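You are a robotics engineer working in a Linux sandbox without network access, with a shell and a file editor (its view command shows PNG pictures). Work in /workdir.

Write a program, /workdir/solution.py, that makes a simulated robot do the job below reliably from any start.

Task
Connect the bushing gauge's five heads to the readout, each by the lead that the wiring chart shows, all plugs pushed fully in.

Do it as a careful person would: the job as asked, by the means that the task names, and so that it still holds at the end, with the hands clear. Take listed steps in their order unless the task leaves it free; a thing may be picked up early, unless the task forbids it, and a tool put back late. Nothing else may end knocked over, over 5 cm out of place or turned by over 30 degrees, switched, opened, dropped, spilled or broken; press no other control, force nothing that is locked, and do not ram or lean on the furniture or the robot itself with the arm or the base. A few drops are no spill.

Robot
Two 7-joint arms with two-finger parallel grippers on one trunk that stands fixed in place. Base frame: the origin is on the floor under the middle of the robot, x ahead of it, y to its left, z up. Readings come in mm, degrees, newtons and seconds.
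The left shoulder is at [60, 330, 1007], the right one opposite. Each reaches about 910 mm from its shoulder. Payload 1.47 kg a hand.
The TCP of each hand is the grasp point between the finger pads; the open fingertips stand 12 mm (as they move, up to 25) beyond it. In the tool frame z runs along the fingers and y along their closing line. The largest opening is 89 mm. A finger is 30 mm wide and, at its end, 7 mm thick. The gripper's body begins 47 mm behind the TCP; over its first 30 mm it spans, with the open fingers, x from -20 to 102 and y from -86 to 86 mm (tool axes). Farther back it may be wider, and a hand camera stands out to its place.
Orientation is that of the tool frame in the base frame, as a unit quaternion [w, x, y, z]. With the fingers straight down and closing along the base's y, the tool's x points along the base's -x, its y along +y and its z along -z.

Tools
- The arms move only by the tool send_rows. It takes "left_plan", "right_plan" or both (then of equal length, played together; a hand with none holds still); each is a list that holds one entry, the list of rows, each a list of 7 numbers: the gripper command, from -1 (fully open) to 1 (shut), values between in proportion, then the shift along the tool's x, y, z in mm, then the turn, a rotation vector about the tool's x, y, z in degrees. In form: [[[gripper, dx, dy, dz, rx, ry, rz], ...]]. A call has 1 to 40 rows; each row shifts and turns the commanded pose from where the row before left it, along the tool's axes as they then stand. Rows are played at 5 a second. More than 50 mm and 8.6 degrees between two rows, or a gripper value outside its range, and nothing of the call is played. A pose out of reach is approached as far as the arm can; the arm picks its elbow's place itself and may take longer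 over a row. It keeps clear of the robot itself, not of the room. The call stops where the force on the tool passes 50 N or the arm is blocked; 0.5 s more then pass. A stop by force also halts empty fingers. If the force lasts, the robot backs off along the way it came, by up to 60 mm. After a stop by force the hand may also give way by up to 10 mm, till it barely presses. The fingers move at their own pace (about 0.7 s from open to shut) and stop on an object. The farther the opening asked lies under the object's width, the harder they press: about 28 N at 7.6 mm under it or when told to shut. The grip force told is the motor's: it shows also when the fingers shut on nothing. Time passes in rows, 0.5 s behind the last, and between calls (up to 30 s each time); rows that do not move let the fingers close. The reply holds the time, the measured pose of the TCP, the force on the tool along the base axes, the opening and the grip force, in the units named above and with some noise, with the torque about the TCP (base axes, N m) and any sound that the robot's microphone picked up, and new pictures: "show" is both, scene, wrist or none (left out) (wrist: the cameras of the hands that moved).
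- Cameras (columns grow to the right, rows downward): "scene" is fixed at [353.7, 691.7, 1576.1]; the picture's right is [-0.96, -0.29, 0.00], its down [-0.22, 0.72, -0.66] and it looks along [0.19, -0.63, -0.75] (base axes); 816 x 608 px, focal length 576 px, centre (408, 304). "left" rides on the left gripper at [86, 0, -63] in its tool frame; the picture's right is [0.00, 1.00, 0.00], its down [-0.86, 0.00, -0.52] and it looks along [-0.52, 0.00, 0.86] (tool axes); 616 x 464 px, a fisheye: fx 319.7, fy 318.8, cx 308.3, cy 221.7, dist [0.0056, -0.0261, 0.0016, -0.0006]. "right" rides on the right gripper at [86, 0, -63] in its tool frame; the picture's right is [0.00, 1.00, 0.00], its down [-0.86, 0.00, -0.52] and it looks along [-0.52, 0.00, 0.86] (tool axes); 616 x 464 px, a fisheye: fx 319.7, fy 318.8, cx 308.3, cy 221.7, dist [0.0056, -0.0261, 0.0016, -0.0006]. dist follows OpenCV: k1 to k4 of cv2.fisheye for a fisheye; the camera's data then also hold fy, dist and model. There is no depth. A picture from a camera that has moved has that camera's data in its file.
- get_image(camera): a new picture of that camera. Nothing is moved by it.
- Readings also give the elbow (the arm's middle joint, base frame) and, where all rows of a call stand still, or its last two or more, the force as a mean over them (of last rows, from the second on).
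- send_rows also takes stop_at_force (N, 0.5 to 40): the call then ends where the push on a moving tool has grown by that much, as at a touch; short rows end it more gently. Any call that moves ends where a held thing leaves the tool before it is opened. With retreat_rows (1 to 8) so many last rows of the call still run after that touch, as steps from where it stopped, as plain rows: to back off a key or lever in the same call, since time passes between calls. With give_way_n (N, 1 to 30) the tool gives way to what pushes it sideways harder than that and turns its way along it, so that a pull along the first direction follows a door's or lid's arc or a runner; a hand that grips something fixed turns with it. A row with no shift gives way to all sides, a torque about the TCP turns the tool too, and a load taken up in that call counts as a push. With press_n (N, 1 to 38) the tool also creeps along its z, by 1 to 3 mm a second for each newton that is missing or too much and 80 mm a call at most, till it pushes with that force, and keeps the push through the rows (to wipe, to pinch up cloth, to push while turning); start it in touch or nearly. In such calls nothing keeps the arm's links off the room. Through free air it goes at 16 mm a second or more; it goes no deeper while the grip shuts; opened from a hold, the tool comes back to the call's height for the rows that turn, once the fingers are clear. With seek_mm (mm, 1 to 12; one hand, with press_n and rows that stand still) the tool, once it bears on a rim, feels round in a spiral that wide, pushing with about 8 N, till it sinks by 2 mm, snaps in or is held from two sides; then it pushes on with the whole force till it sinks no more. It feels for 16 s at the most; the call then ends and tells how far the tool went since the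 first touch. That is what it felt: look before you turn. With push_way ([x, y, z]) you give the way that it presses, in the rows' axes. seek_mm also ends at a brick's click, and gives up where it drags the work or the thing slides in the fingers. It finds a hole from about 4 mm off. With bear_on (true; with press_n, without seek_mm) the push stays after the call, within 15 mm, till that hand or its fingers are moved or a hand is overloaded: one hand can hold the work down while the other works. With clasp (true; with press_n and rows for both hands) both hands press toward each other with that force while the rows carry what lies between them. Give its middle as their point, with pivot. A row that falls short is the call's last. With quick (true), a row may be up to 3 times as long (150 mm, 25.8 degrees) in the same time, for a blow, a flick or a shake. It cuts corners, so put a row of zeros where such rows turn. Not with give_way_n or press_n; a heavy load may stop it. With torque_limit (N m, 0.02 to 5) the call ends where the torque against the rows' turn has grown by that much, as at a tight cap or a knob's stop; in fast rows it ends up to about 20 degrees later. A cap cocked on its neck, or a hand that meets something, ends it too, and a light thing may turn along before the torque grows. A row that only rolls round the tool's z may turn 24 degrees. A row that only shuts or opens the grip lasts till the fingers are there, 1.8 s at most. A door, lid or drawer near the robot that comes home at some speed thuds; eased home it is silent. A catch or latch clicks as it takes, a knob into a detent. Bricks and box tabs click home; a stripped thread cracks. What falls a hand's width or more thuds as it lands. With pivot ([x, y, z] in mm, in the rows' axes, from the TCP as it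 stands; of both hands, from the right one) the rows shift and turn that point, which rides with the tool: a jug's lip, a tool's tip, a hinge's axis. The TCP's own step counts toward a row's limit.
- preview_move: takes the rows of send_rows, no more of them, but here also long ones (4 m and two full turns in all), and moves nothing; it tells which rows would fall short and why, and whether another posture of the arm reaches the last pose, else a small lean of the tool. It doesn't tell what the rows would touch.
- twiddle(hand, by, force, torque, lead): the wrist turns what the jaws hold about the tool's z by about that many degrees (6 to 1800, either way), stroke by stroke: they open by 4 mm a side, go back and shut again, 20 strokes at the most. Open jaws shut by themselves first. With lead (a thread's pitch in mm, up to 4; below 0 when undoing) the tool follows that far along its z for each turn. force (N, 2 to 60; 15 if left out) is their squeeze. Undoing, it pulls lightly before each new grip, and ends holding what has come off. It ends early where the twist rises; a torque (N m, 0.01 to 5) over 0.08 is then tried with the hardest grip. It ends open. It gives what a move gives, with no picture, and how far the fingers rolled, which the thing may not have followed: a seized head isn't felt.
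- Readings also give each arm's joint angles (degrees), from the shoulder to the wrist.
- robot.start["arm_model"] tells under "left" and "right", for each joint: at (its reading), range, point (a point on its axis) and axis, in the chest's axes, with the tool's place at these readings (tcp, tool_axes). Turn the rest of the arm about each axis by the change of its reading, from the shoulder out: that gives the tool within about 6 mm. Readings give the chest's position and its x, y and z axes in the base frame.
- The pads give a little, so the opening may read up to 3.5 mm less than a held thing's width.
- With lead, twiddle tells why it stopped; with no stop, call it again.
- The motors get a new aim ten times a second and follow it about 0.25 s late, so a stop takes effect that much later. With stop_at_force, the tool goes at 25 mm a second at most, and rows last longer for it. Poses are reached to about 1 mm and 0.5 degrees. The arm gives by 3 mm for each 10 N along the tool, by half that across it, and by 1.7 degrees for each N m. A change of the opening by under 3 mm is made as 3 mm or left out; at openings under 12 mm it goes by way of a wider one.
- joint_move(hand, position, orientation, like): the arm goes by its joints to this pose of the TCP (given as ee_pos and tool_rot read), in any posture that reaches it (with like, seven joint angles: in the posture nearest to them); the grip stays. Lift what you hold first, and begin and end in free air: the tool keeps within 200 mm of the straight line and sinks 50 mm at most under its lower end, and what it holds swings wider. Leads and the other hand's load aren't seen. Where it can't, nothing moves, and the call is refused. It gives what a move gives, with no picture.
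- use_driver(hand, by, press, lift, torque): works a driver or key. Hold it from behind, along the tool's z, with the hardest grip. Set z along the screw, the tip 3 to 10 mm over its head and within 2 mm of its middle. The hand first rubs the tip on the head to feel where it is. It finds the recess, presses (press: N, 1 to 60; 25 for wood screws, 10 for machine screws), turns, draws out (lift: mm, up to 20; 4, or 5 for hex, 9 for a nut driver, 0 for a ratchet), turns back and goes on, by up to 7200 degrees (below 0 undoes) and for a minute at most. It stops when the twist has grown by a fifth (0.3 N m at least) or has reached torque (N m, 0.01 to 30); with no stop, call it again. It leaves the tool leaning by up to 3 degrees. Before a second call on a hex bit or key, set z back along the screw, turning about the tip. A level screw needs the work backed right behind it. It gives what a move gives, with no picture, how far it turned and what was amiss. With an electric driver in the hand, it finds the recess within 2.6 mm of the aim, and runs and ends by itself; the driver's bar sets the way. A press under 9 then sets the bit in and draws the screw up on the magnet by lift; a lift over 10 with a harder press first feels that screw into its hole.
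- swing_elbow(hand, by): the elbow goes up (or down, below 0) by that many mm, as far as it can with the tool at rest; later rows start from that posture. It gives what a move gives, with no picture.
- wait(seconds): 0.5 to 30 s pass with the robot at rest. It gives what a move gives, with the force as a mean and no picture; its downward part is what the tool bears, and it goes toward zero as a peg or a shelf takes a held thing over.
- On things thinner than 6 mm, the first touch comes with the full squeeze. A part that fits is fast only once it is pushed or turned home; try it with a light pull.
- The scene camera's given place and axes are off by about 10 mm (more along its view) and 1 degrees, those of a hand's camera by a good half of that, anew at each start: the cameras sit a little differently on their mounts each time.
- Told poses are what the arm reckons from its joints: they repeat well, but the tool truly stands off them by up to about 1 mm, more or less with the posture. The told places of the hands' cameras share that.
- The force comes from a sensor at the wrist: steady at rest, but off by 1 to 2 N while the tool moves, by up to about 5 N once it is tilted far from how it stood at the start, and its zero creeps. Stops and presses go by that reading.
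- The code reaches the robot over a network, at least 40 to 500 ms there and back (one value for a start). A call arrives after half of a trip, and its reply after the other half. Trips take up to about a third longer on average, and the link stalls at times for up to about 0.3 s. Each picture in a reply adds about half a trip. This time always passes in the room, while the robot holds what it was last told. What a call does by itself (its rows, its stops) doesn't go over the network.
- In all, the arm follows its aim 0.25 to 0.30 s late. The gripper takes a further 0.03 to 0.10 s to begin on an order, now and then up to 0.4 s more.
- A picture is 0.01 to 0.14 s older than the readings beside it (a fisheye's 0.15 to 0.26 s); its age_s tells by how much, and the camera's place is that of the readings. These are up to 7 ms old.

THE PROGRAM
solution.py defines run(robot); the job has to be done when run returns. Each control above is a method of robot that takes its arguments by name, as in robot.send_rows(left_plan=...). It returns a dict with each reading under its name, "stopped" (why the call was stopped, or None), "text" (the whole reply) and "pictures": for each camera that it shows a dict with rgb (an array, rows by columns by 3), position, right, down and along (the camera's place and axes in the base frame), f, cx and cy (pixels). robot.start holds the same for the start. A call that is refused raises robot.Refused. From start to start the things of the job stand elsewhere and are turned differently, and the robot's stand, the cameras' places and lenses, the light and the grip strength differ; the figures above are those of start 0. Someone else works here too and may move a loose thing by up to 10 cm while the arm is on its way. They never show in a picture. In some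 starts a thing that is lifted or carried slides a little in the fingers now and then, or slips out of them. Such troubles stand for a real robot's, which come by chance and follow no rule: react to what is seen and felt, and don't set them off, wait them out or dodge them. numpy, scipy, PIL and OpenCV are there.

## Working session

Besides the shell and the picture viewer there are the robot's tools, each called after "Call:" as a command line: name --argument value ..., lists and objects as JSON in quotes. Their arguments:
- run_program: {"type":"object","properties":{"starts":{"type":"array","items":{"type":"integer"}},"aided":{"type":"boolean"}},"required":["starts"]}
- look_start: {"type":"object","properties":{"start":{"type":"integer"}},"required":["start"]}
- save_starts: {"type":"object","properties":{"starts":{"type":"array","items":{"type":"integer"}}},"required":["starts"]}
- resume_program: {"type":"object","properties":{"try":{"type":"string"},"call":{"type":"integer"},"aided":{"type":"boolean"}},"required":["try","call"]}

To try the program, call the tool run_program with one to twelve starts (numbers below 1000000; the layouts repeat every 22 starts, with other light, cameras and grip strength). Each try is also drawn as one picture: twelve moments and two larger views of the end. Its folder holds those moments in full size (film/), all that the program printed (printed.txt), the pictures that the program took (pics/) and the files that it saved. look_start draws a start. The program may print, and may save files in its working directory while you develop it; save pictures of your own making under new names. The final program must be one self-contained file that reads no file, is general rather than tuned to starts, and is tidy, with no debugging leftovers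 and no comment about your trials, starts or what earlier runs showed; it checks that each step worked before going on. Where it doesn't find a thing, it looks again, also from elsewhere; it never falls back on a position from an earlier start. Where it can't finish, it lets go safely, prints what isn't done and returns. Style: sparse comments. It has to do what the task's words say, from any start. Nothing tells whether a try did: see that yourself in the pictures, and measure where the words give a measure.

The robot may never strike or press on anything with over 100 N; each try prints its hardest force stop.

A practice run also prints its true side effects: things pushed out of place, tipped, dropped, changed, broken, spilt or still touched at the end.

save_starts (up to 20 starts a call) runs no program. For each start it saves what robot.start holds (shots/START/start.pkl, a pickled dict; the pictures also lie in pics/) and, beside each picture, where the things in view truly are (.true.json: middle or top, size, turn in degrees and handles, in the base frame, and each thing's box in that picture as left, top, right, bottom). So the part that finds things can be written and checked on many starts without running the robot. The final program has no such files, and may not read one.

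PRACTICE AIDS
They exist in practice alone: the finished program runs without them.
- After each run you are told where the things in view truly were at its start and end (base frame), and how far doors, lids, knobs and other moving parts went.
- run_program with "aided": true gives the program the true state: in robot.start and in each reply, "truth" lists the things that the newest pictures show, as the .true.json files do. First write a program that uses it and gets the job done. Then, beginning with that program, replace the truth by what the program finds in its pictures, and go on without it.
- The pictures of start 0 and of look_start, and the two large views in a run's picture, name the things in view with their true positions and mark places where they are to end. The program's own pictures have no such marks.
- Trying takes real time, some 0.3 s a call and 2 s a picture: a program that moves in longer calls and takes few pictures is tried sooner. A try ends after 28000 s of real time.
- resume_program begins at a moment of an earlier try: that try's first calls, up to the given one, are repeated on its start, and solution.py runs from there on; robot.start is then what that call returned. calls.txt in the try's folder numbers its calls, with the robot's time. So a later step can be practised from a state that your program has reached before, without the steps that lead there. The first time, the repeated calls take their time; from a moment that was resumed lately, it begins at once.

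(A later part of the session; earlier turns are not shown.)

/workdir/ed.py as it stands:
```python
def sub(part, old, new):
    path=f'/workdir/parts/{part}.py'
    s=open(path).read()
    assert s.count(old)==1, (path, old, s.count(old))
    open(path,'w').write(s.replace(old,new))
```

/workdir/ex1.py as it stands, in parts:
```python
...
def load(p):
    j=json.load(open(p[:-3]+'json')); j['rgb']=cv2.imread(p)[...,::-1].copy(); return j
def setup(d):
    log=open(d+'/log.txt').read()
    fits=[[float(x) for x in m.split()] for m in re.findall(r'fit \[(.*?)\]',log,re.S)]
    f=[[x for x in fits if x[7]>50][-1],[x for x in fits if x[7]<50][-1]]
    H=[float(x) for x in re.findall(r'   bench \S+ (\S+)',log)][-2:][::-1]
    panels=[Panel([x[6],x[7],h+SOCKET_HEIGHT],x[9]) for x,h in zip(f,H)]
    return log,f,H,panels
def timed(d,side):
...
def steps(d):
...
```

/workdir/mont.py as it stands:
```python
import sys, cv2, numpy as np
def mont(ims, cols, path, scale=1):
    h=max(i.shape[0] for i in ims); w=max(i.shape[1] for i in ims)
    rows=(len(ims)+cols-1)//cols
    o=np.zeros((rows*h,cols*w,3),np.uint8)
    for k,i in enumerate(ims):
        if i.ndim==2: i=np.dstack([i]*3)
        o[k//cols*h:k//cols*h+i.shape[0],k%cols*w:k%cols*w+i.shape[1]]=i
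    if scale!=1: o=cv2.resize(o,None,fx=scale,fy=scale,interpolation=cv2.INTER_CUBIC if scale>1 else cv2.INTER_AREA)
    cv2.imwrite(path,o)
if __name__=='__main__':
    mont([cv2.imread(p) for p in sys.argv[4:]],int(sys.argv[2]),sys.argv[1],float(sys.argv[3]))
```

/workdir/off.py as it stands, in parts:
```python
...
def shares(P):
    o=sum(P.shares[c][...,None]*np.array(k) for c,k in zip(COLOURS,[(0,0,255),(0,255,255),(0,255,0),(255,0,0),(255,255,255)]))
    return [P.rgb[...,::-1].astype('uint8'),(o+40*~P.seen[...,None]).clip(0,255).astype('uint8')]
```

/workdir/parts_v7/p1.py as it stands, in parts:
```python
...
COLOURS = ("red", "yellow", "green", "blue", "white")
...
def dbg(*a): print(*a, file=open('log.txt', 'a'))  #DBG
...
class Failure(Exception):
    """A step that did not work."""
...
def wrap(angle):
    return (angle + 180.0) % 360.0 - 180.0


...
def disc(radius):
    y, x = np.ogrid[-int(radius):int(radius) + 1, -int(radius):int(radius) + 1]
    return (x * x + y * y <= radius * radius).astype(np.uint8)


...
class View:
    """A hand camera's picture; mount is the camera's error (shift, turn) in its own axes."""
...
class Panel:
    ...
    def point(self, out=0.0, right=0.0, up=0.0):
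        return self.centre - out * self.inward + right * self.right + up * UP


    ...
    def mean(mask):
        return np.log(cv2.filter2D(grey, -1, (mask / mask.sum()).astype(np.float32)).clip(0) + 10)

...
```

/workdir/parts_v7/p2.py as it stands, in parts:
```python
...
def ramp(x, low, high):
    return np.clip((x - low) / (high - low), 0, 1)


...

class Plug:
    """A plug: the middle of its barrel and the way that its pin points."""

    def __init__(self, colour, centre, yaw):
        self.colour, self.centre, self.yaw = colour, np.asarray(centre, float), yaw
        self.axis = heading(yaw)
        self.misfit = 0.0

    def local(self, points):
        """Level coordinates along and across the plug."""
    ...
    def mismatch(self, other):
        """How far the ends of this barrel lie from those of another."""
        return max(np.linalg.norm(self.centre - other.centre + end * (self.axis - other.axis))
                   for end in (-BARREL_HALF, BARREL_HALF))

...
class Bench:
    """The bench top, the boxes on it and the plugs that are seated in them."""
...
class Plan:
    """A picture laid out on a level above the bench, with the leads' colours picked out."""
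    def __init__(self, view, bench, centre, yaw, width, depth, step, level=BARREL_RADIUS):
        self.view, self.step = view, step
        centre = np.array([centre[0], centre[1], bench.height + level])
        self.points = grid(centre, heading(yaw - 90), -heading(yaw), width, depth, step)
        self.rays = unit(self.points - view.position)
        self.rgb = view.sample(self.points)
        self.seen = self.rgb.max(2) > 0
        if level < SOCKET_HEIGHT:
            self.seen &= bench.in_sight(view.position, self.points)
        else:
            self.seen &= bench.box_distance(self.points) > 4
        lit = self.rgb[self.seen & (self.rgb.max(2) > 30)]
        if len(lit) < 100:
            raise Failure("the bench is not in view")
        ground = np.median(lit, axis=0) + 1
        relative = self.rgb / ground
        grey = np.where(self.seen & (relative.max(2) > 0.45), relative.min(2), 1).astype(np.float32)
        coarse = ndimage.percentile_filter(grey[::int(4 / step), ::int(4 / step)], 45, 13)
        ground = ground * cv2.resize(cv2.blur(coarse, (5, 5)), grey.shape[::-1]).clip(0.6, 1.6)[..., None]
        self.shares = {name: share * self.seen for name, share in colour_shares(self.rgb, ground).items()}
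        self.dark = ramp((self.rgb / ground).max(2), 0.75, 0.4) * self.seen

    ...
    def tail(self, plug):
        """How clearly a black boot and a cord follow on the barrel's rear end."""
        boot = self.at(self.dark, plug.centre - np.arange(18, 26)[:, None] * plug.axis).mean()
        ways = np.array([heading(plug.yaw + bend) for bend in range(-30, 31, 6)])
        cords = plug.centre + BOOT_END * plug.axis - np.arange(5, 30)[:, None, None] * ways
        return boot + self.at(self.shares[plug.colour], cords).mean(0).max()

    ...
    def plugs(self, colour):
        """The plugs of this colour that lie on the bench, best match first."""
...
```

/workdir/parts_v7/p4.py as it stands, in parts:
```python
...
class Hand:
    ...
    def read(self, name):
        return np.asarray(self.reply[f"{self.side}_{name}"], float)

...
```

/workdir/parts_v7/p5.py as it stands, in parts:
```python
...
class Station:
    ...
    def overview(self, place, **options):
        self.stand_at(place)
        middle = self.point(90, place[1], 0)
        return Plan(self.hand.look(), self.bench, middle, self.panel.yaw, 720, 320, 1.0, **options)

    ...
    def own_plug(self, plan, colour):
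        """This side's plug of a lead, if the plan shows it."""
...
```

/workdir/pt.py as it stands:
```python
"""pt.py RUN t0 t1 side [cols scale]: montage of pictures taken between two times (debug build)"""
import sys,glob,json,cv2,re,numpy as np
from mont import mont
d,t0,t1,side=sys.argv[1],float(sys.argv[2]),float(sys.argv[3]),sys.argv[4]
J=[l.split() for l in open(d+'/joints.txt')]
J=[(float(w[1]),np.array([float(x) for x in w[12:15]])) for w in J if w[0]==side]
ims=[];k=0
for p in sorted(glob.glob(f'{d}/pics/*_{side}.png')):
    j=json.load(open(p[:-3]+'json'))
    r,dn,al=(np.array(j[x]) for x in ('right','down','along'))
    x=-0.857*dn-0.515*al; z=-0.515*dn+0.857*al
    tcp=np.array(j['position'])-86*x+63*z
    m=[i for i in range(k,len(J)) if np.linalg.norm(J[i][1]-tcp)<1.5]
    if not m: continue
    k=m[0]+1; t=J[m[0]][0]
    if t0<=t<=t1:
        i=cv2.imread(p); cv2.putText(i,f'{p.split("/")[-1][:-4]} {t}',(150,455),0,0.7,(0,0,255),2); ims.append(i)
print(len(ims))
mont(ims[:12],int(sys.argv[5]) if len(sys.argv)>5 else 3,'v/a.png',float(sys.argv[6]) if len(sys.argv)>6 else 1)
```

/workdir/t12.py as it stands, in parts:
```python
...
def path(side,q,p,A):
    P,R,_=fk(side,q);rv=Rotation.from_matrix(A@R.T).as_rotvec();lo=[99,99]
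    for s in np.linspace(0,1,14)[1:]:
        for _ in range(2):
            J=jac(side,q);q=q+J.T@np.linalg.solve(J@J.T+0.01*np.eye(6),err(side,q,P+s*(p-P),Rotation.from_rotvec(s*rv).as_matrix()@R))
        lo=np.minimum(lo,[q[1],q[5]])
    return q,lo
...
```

```bash
cd /workdir && cat > /tmp/e.py <<'EOF'
from ed import sub
sub('p2', '''class Plug:
''', '''def mend_glare(shares, rgb, step):
    """Give the middle of the yellow lead its colour back where a bright picture has washed it out to white."""
    outline = (shares["yellow"] > 0.25).astype(np.uint8)
    glare = cv2.morphologyEx(outline, cv2.MORPH_CLOSE, disc(5.5 / step)).astype(bool) & (rgb[..., :2].min(2) > 245)
    patches, count = ndimage.label(shares["white"] > 0.5)
    enclosed = np.r_[True, ndimage.mean(glare, patches, range(1, count + 1)) > 0.5]
    shares["yellow"][glare] = 1
    shares["white"][glare & enclosed[patches]] = 0


class Plug:
''')
sub('p2', '''        self.dark = ramp(''', '''        mend_glare(self.shares, self.rgb, step)
        self.dark = ramp(''')
EOF
python /tmp/e.py && ./mk && cat > /tmp/s.py <<'EOF'
import sys; sys.path.insert(0,'.')
from ex1 import *
d='runs/041_start104'
log,f,H,panels=setup(d)
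bench=Bench(panels,H[0],{})
ims=[]
for p,c in (('319',(698,411)),('423',(591,383)),('067',(562,239))):
    v=View(load(f'{d}/pics/{p}_left.png'),np.array(f[0][:6]))
    plan=Plan(v,bench,np.array([*c,746.]),0,300,300,0.8)
    print([(q.colour,q.centre.round(1),round(q.yaw,1),round(q.misfit,2)) for k in COLOURS for q in plan.plugs(k)])
    s=slice(187-150,187+150)
    ims.append(np.hstack([plan.rgb[s,s,::-1]]+[np.repeat(plan.shares[k][s,s,None]*255,3,2) for k in COLOURS]))
cv2.imwrite('v/a.png',cv2.resize(np.vstack(ims).astype(np.uint8),None,fx=1,fy=1,interpolation=0))
EOF
python /tmp/s.py
```

```text
[('yellow', array([697.1, 411.5, 746.7]), np.float64(80.1), 0.02)]
[('yellow', array([590.1, 383.4, 746.7]), np.float64(110.2), 0.02)]
[('red', array([483.2, 269.5, 746.7]), np.float64(79.5), 0.16), ('green', array([518.6, 251.9, 746.7]), np.float64(84.3), 0.18), ('blue', array([648. , 363.2, 746.7]), np.float64(84.2), 0.1), ('white', array([562.2, 238.8, 746.7]), np.float64(88.7), 0.15), ('white', array([620. , 161.2, 746.7]), np.float64(-1.2), 0.27), ('white', array([531.5, 168.2, 746.7]), np.float64(174.9), 0.31)]
```

View /workdir/v/a.png

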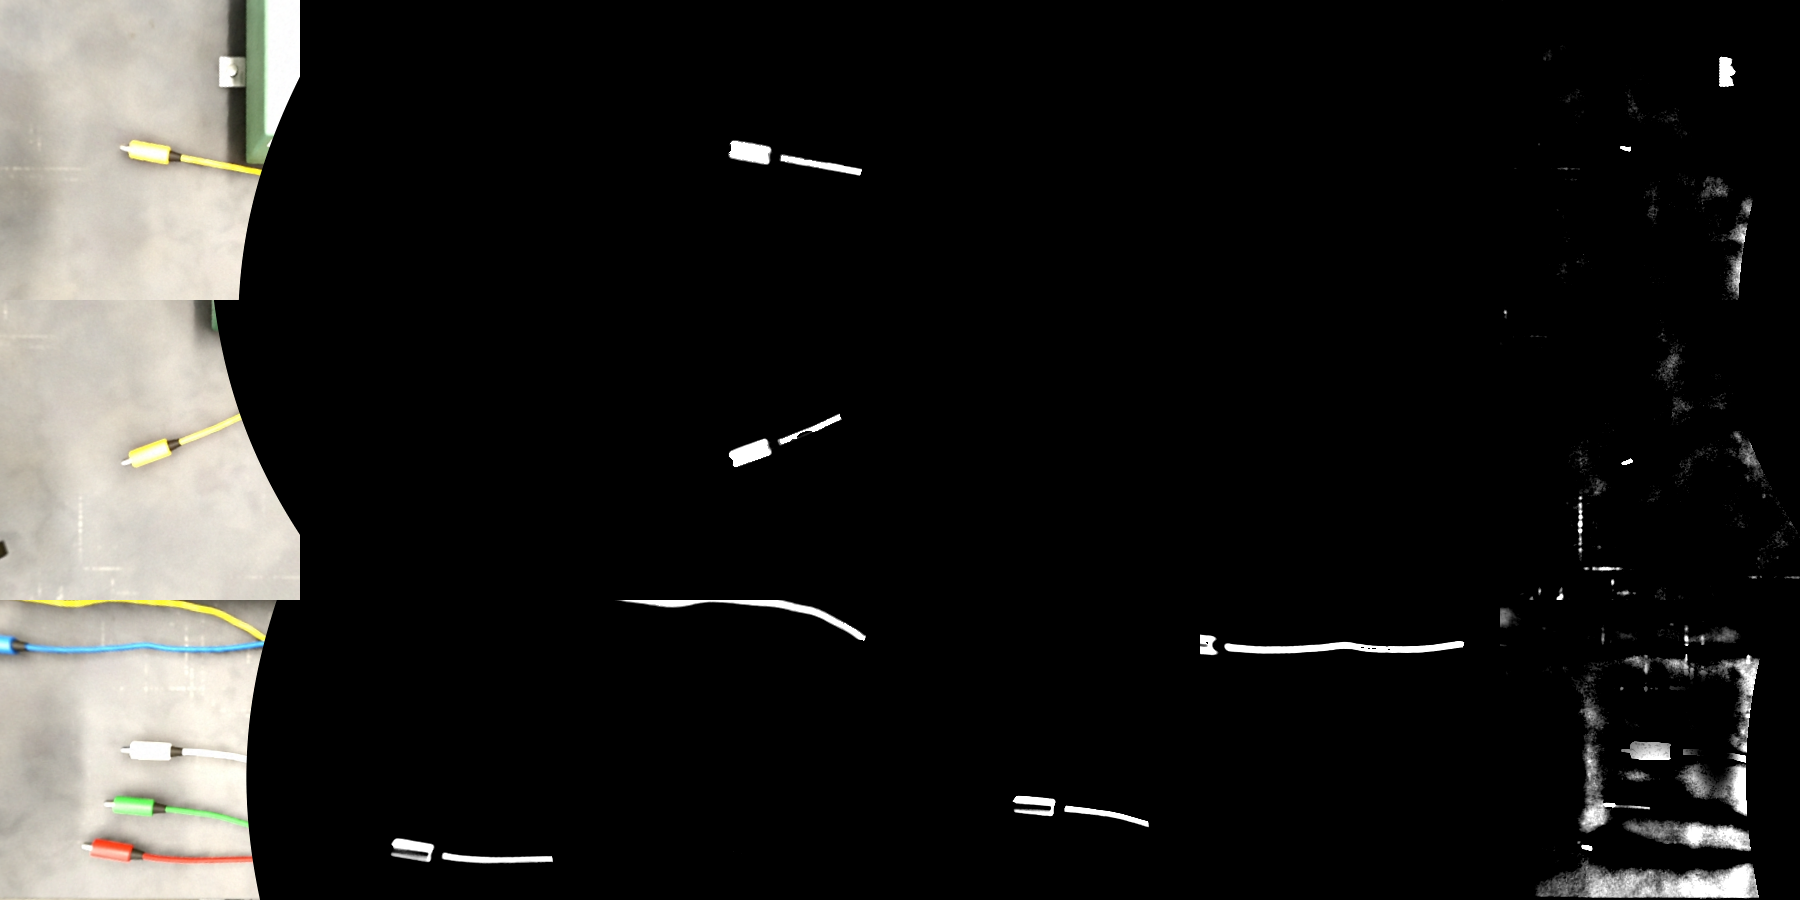

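```bash
cd /workdir && python pt.py runs/041_start104 100 290 left 4 0.6
```

```text
22
```

View /workdir/v/a.png

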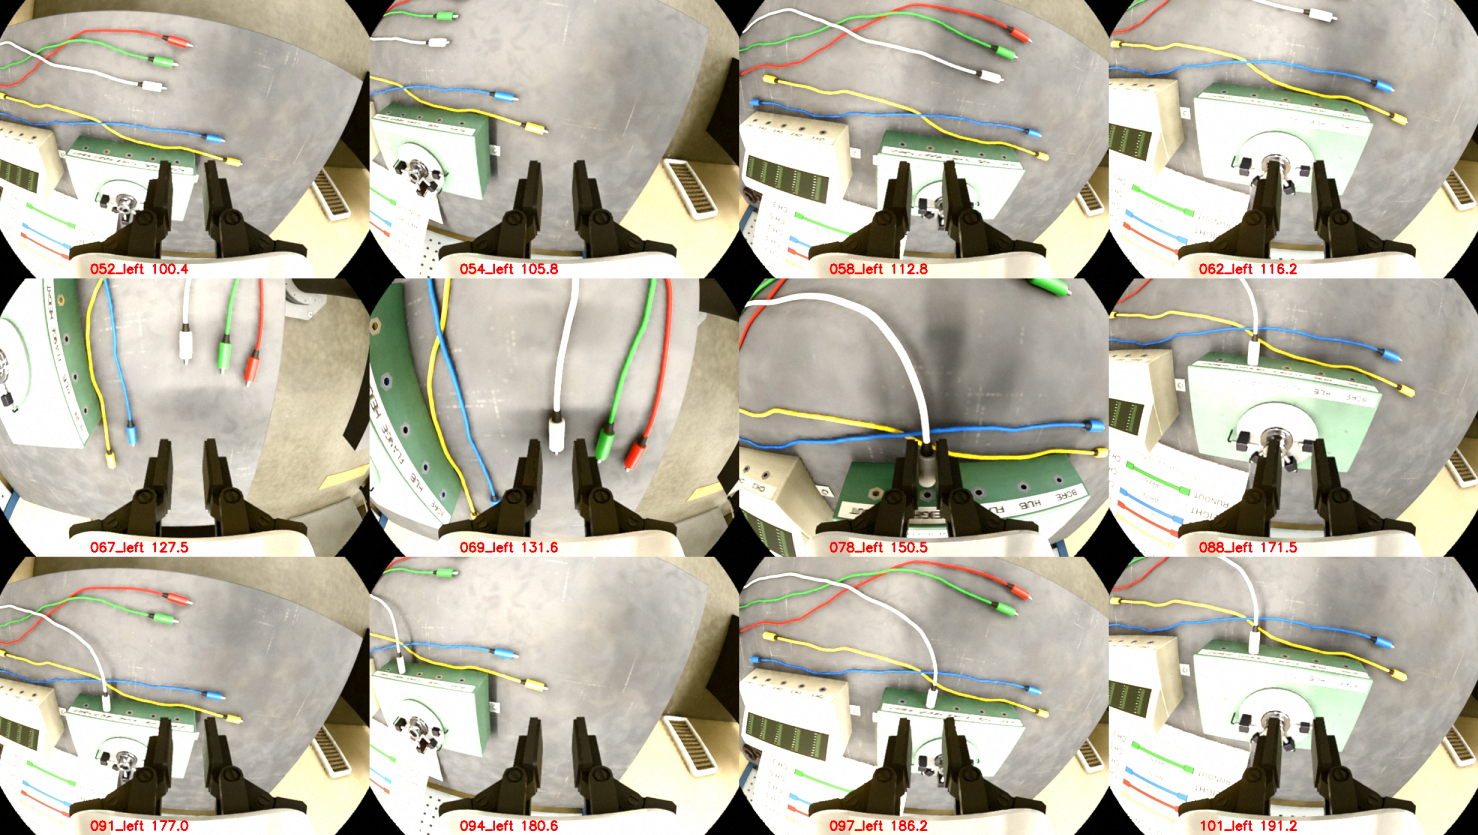

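```bash
cd /workdir && cat > /tmp/e.py <<'EOF'
from ed import sub
sub('p5', '''            plug = found
        raise Failure(f"the {plug.colour} plug is not where it was seen")
''', '''            plug = found
        for place in self.OVERVIEWS:  # glare may hide it from straight above
            plan = self.overview(place)
            found = self.own_plug(plan, plug.colour)
            dbg('    aslant', place, found and found.centre.round())  #DBG
            if found:
                return found, plan
        raise Failure(f"the {plug.colour} plug is not where it was seen")
''')
EOF
python /tmp/e.py && ./mk && cat > ex8.py <<'EOF'
"""plug detections with and without mend_glare on overview pictures"""
import sys
from ex1 import *
from multiprocessing import Pool
real=lib.mend_glare
def job(d):
    out=[];n=0
    S,f,H,panels=steps(d)
    for k,side in enumerate(('left','right')):
        o=1 if k==0 else -1
        bench=Bench(panels,H[k],{}); P=panels[k]
        ps=[p for t,p,pos in timed(d,side) if np.linalg.norm(pos-P.point(220,-o*70,260))<10][:4]
        for p in ps:
            R=[]
            for m in (lambda *a:None, real):
                lib.mend_glare=m
                plan=Plan(View(load(p),np.array(f[k][:6])),bench,P.point(90,-o*70,0),P.yaw,720,320,1.0)
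                R.append([q for c in ('yellow','white') for q in sorted(plan.plugs(c),key=lambda q:q.centre[1])])
            n+=1
            if len(R[0])!=len(R[1]) or any(a.mismatch(b)>1 for a,b in zip(*R)):
                out.append((p,[[(q.colour,q.centre[:2].round().tolist(),round(q.misfit,2)) for q in r] for r in R]))
    return n,out
with Pool(6) as pool:
    res=pool.map(job,sys.argv[1:])
print(sum(r[0] for r in res))
for r in res:
    for o in r[1]: print(o)
EOF
OMP_NUM_THREADS=1 python ex8.py runs/040_start* runs/041_start* 2>&1 | cut -c1-330 | tail -20
```

```text
180
('runs/041_start104/pics/042_left.png', [[('white', [564.0, 239.0], 0.1)], [('yellow', [700.0, 419.0], 0.06), ('white', [564.0, 239.0], 0.1)]])
('runs/041_start104/pics/052_left.png', [[('white', [564.0, 239.0], 0.09)], [('yellow', [700.0, 418.0], 0.08), ('white', [564.0, 239.0], 0.09)]])
('runs/041_start104/pics/091_left.png', [[('white', [750.0, 23.0], 0.39)], [('yellow', [700.0, 418.0], 0.07), ('white', [750.0, 23.0], 0.39)]])
('runs/041_start104/pics/128_left.png', [[('white', [457.0, 269.0], 0.35)], [('yellow', [700.0, 418.0], 0.1), ('white', [457.0, 269.0], 0.35)]])
```

```bash
cd /workdir && cat > /tmp/s.py <<'EOF'
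import glob,re,collections,numpy as np
rows=[]
for d in sorted(glob.glob('runs/0[2-4][0-9]_start*')):
    try: L=open(d+'/log.txt').read().replace('np.float64','').splitlines()
    except Exception: continue
    ends=set()
    for l in L:
        m=re.match(r'      (\w+) (\[\(\[.*\])$',l)
        if m:
            f=min(eval(m[2]),key=lambda x:x[2]-0.2*x[3]); rows.append((round(f[2]-0.2*f[3],2),f[2],f[3],m[1],f[0],d))
print(len(rows))
print(np.histogram([r[0] for r in rows],np.arange(-0.4,0.45,0.05)))
seen=set()
for r in sorted(rows,reverse=True):
    key=(r[3],round(r[4][0]/15),round(r[4][1]/15),r[5])
    if r[0]>0.12 and key not in seen: seen.add(key); print(r)
EOF
python /tmp/s.py | cut -c1-150 | head -70
```

```text
8160
(array([   3,  456, 2241, 2894, 1469,  428,  229,  111,  122,   39,   37,
         38,   14,   21,   24,   29]), array([-4.00000000e-01, -3.50000000e-01, -3.00000000e-01, -2.50000000e-01,
       -2.00000000e-01, -1.50000000e-01, -1.00000000e-01, -5.00000000e-02,
       -1.11022302e-16,  5.00000000e-02,  1.00000000e-01,  1.50000000e-01,
        2.00000000e-01,  2.50000000e-01,  3.00000000e-01,  3.50000000e-01,
        4.00000000e-01]))
(0.4, 0.4, 0.0, 'yellow', [533.5, -23.7], 'runs/027_start51')
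(0.4, 0.4, 0.0, 'yellow', [459.1, -451.1], 'runs/029_start76')
(0.4, 0.4, 0.0, 'yellow', [440.8, 27.1], 'runs/029_start77')
(0.4, 0.4, 0.0, 'red', [512.6, -68.3], 'runs/029_start83')
(0.39, 0.39, 0.0, 'yellow', [589.6, -60.8], 'runs/040_start96')
(0.39, 0.39, 0.0, 'yellow', [532.2, 231.9], 'runs/040_start95')
(0.39, 0.39, 0.0, 'red', [513.3, -68.7], 'runs/024_start61')
(0.39, 0.39, 0.0, 'green', [621.9, 165.9], 'runs/032_start10')
(0.39, 0.39, 0.0, 'blue', [601.3, -110.8], 'runs/020_start20')
(0.38, 0.38, 0.0, 'yellow', [654.9, -154.0], 'runs/040_start91')
(0.38, 0.38, 0.0, 'yellow', [537.2, -115.9], 'runs/026_start15')
(0.38, 0.38, 0.0, 'red', [511.7, -67.2], 'runs/024_start61')
(0.38, 0.38, 0.0, 'blue', [661.4, -5.0], 'runs/025_start6')
(0.37, 0.37, 0.0, 'blue', [648.4, -48.9], 'runs/029_start83')
(0.36, 0.39, 0.14, 'red', [468.3, 37.1], 'runs/028_start54')
(0.36, 0.36, 0.0, 'yellow', [521.2, -114.0], 'runs/024_start42')
(0.36, 0.36, 0.0, 'yellow', [512.6, -115.8], 'runs/024_start42')
(0.35, 0.4, 0.27, 'white', [514.8, 284.4], 'runs/041_start104')
(0.35, 0.4, 0.27, 'blue', [629.8, -159.2], 'runs/041_start91')
(0.35, 0.37, 0.1, 'yellow', [479.0, 48.4], 'runs/024_start32')
(0.35, 0.35, 0.0, 'yellow', [680.7, -131.6], 'runs/040_start91')
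(0.35, 0.35, 0.0, 'yellow', [542.2, -32.6], 'runs/040_start92')
(0.35, 0.35, 0.0, 'red', [491.8, -165.6], 'runs/040_start98')
(0.35, 0.35, 0.0, 'blue', [661.0, -5.3], 'runs/026_start6')
(0.34, 0.35, 0.06, 'yellow', [592.6, -44.6], 'runs/040_start96')
(0.33, 0.33, 0.0, 'yellow', [514.6, -178.0], 'runs/029_start68')
(0.33, 0.33, 0.0, 'yellow', [425.8, 28.6], 'runs/025_start11')
(0.33, 0.33, 0.0, 'yellow', [408.1, -174.9], 'runs/026_start10')
(0.33, 0.33, 0.0, 'blue', [660.6, -5.7], 'runs/040_start94')
(0.32, 0.36, 0.2, 'red', [443.7, -137.6], 'runs/041_start102')
(0.31, 0.4, 0.46, 'yellow', [439.6, -16.4], 'runs/032_start4')
(0.31, 0.31, 0.0, 'white', [759.8, 81.7], 'runs/026_start6')
(0.3, 0.32, 0.12, 'white', [754.8, 81.6], 'runs/026_start6')
(0.29, 0.38, 0.47, 'yellow', [425.1, -23.9], 'runs/032_start4')
(0.29, 0.29, 0.0, 'yellow', [506.4, -56.1], 'runs/029_start83')
(0.28, 0.36, 0.42, 'green', [524.6, -195.2], 'runs/021_start39')
(0.28, 0.35, 0.33, 'green', [524.4, -194.7], 'runs/023_start39')
(0.28, 0.28, 0.0, 'yellow', [476.8, -169.0], 'runs/028_start56')
(0.28, 0.28, 0.0, 'red', [636.2, 328.7], 'runs/025_start11')
(0.27, 0.34, 0.33, 'green', [524.4, -194.8], 'runs/022_start39')
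(0.27, 0.27, 0.0, 'yellow', [436.9, 32.5], 'runs/024_start33')
(0.26, 0.26, 0.0, 'red', [552.2, -318.8], 'runs/041_start105')
(0.25, 0.4, 0.77, 'blue', [657.6, 348.7], 'runs/029_start83')
(0.25, 0.34, 0.43, 'yellow', [472.5, 31.6], 'runs/028_start54')
(0.25, 0.25, 0.0, 'yellow', [513.1, -176.4], 'runs/026_start10')
(0.24, 0.24, 0.0, 'blue', [685.1, 473.5], 'runs/024_start61')
(0.21, 0.37, 0.8, 'red', [531.9, 13.0], 'runs/040_start94')
(0.21, 0.21, 0.0, 'yellow', [683.5, -120.1], 'runs/040_start91')
(0.2, 0.4, 1.0, 'yellow', [515.8, -110.6], 'runs/024_start42')
(0.2, 0.4, 1.0, 'yellow', [497.2, -116.1], 'runs/041_start102')
(0.2, 0.4, 1.0, 'blue', [655.1, 173.3], 'runs/020_start39')
(0.19, 0.39, 1.0, 'yellow', [540.2, -81.2], 'runs/028_start57')
(0.19, 0.39, 1.0, 'green', [559.8, 82.3], 'runs/028_start62')
(0.19, 0.39, 1.0, 'green', [510.6, 281.3], 'runs/029_start77')
(0.19, 0.39, 1.0, 'blue', [655.0, 172.2], 'runs/020_start39')
(0.19, 0.39, 1.0, 'blue', [538.2, 419.3], 'runs/040_start92')
(0.19, 0.19, 0.0, 'red', [426.1, 159.0], 'runs/028_start63')
(0.18, 0.38, 1.0, 'yellow', [549.1, -81.1], 'runs/028_start57')
(0.18, 0.38, 1.0, 'blue', [567.1, -130.7], 'runs/032_start20')
(0.18, 0.38, 0.98, 'green', [524.7, 286.3], 'runs/029_start77')
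(0.18, 0.3, 0.61, 'yellow', [538.4, 315.1], 'runs/041_start104')
(0.17, 0.39, 1.11, 'yellow', [667.3, -175.5], 'runs/040_start91')
(0.17, 0.37, 1.0, 'green', [418.6, -315.9], 'runs/040_start90')
```

```bash
cd /workdir && cat > /tmp/e.py <<'EOF'
from ed import sub
sub('p2', '''            found += sorted(fits, key=lambda plug: plug.misfit - 0.2 * self.tail(plug))[:1]
            dbg('     ', colour, [(p.centre[:2].round(1).tolist(), round(wrap(p.yaw), 1), round(p.misfit, 2), round(float(self.tail(p)), 2)) for p in fits])  #DBG
        return sorted(found, key=lambda plug: plug.misfit)
''', '''            dbg('     ', colour, [(p.centre[:2].round(1).tolist(), round(wrap(p.yaw), 1), round(p.misfit, 2), round(float(self.tail(p)), 2)) for p in fits])  #DBG
            for plug in fits:
                plug.misfit -= 0.2 * self.tail(plug)
            found += sorted(fits, key=lambda plug: plug.misfit)[:1]
        return sorted((plug for plug in found if plug.misfit < 0.25), key=lambda plug: plug.misfit)
''')
EOF
python /tmp/e.py && ./mk && grep -n misfit parts/p*.py | grep -v DBG
```

```text
parts/p2.py:42:        self.misfit = 0.0
parts/p2.py:179:        plug.misfit = float((errors ** 2).sum() / (weight ** 2 * painted).sum().clip(1))
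parts/p2.py:180:        return plug if (painted * shown).sum() * self.step ** 2 > 150 and plug.misfit < 0.4 else None
parts/p2.py:202:                plug.misfit -= 0.2 * self.tail(plug)
parts/p2.py:203:            found += sorted(fits, key=lambda plug: plug.misfit)[:1]
parts/p2.py:204:        return sorted((plug for plug in found if plug.misfit < 0.25), key=lambda plug: plug.misfit)
```

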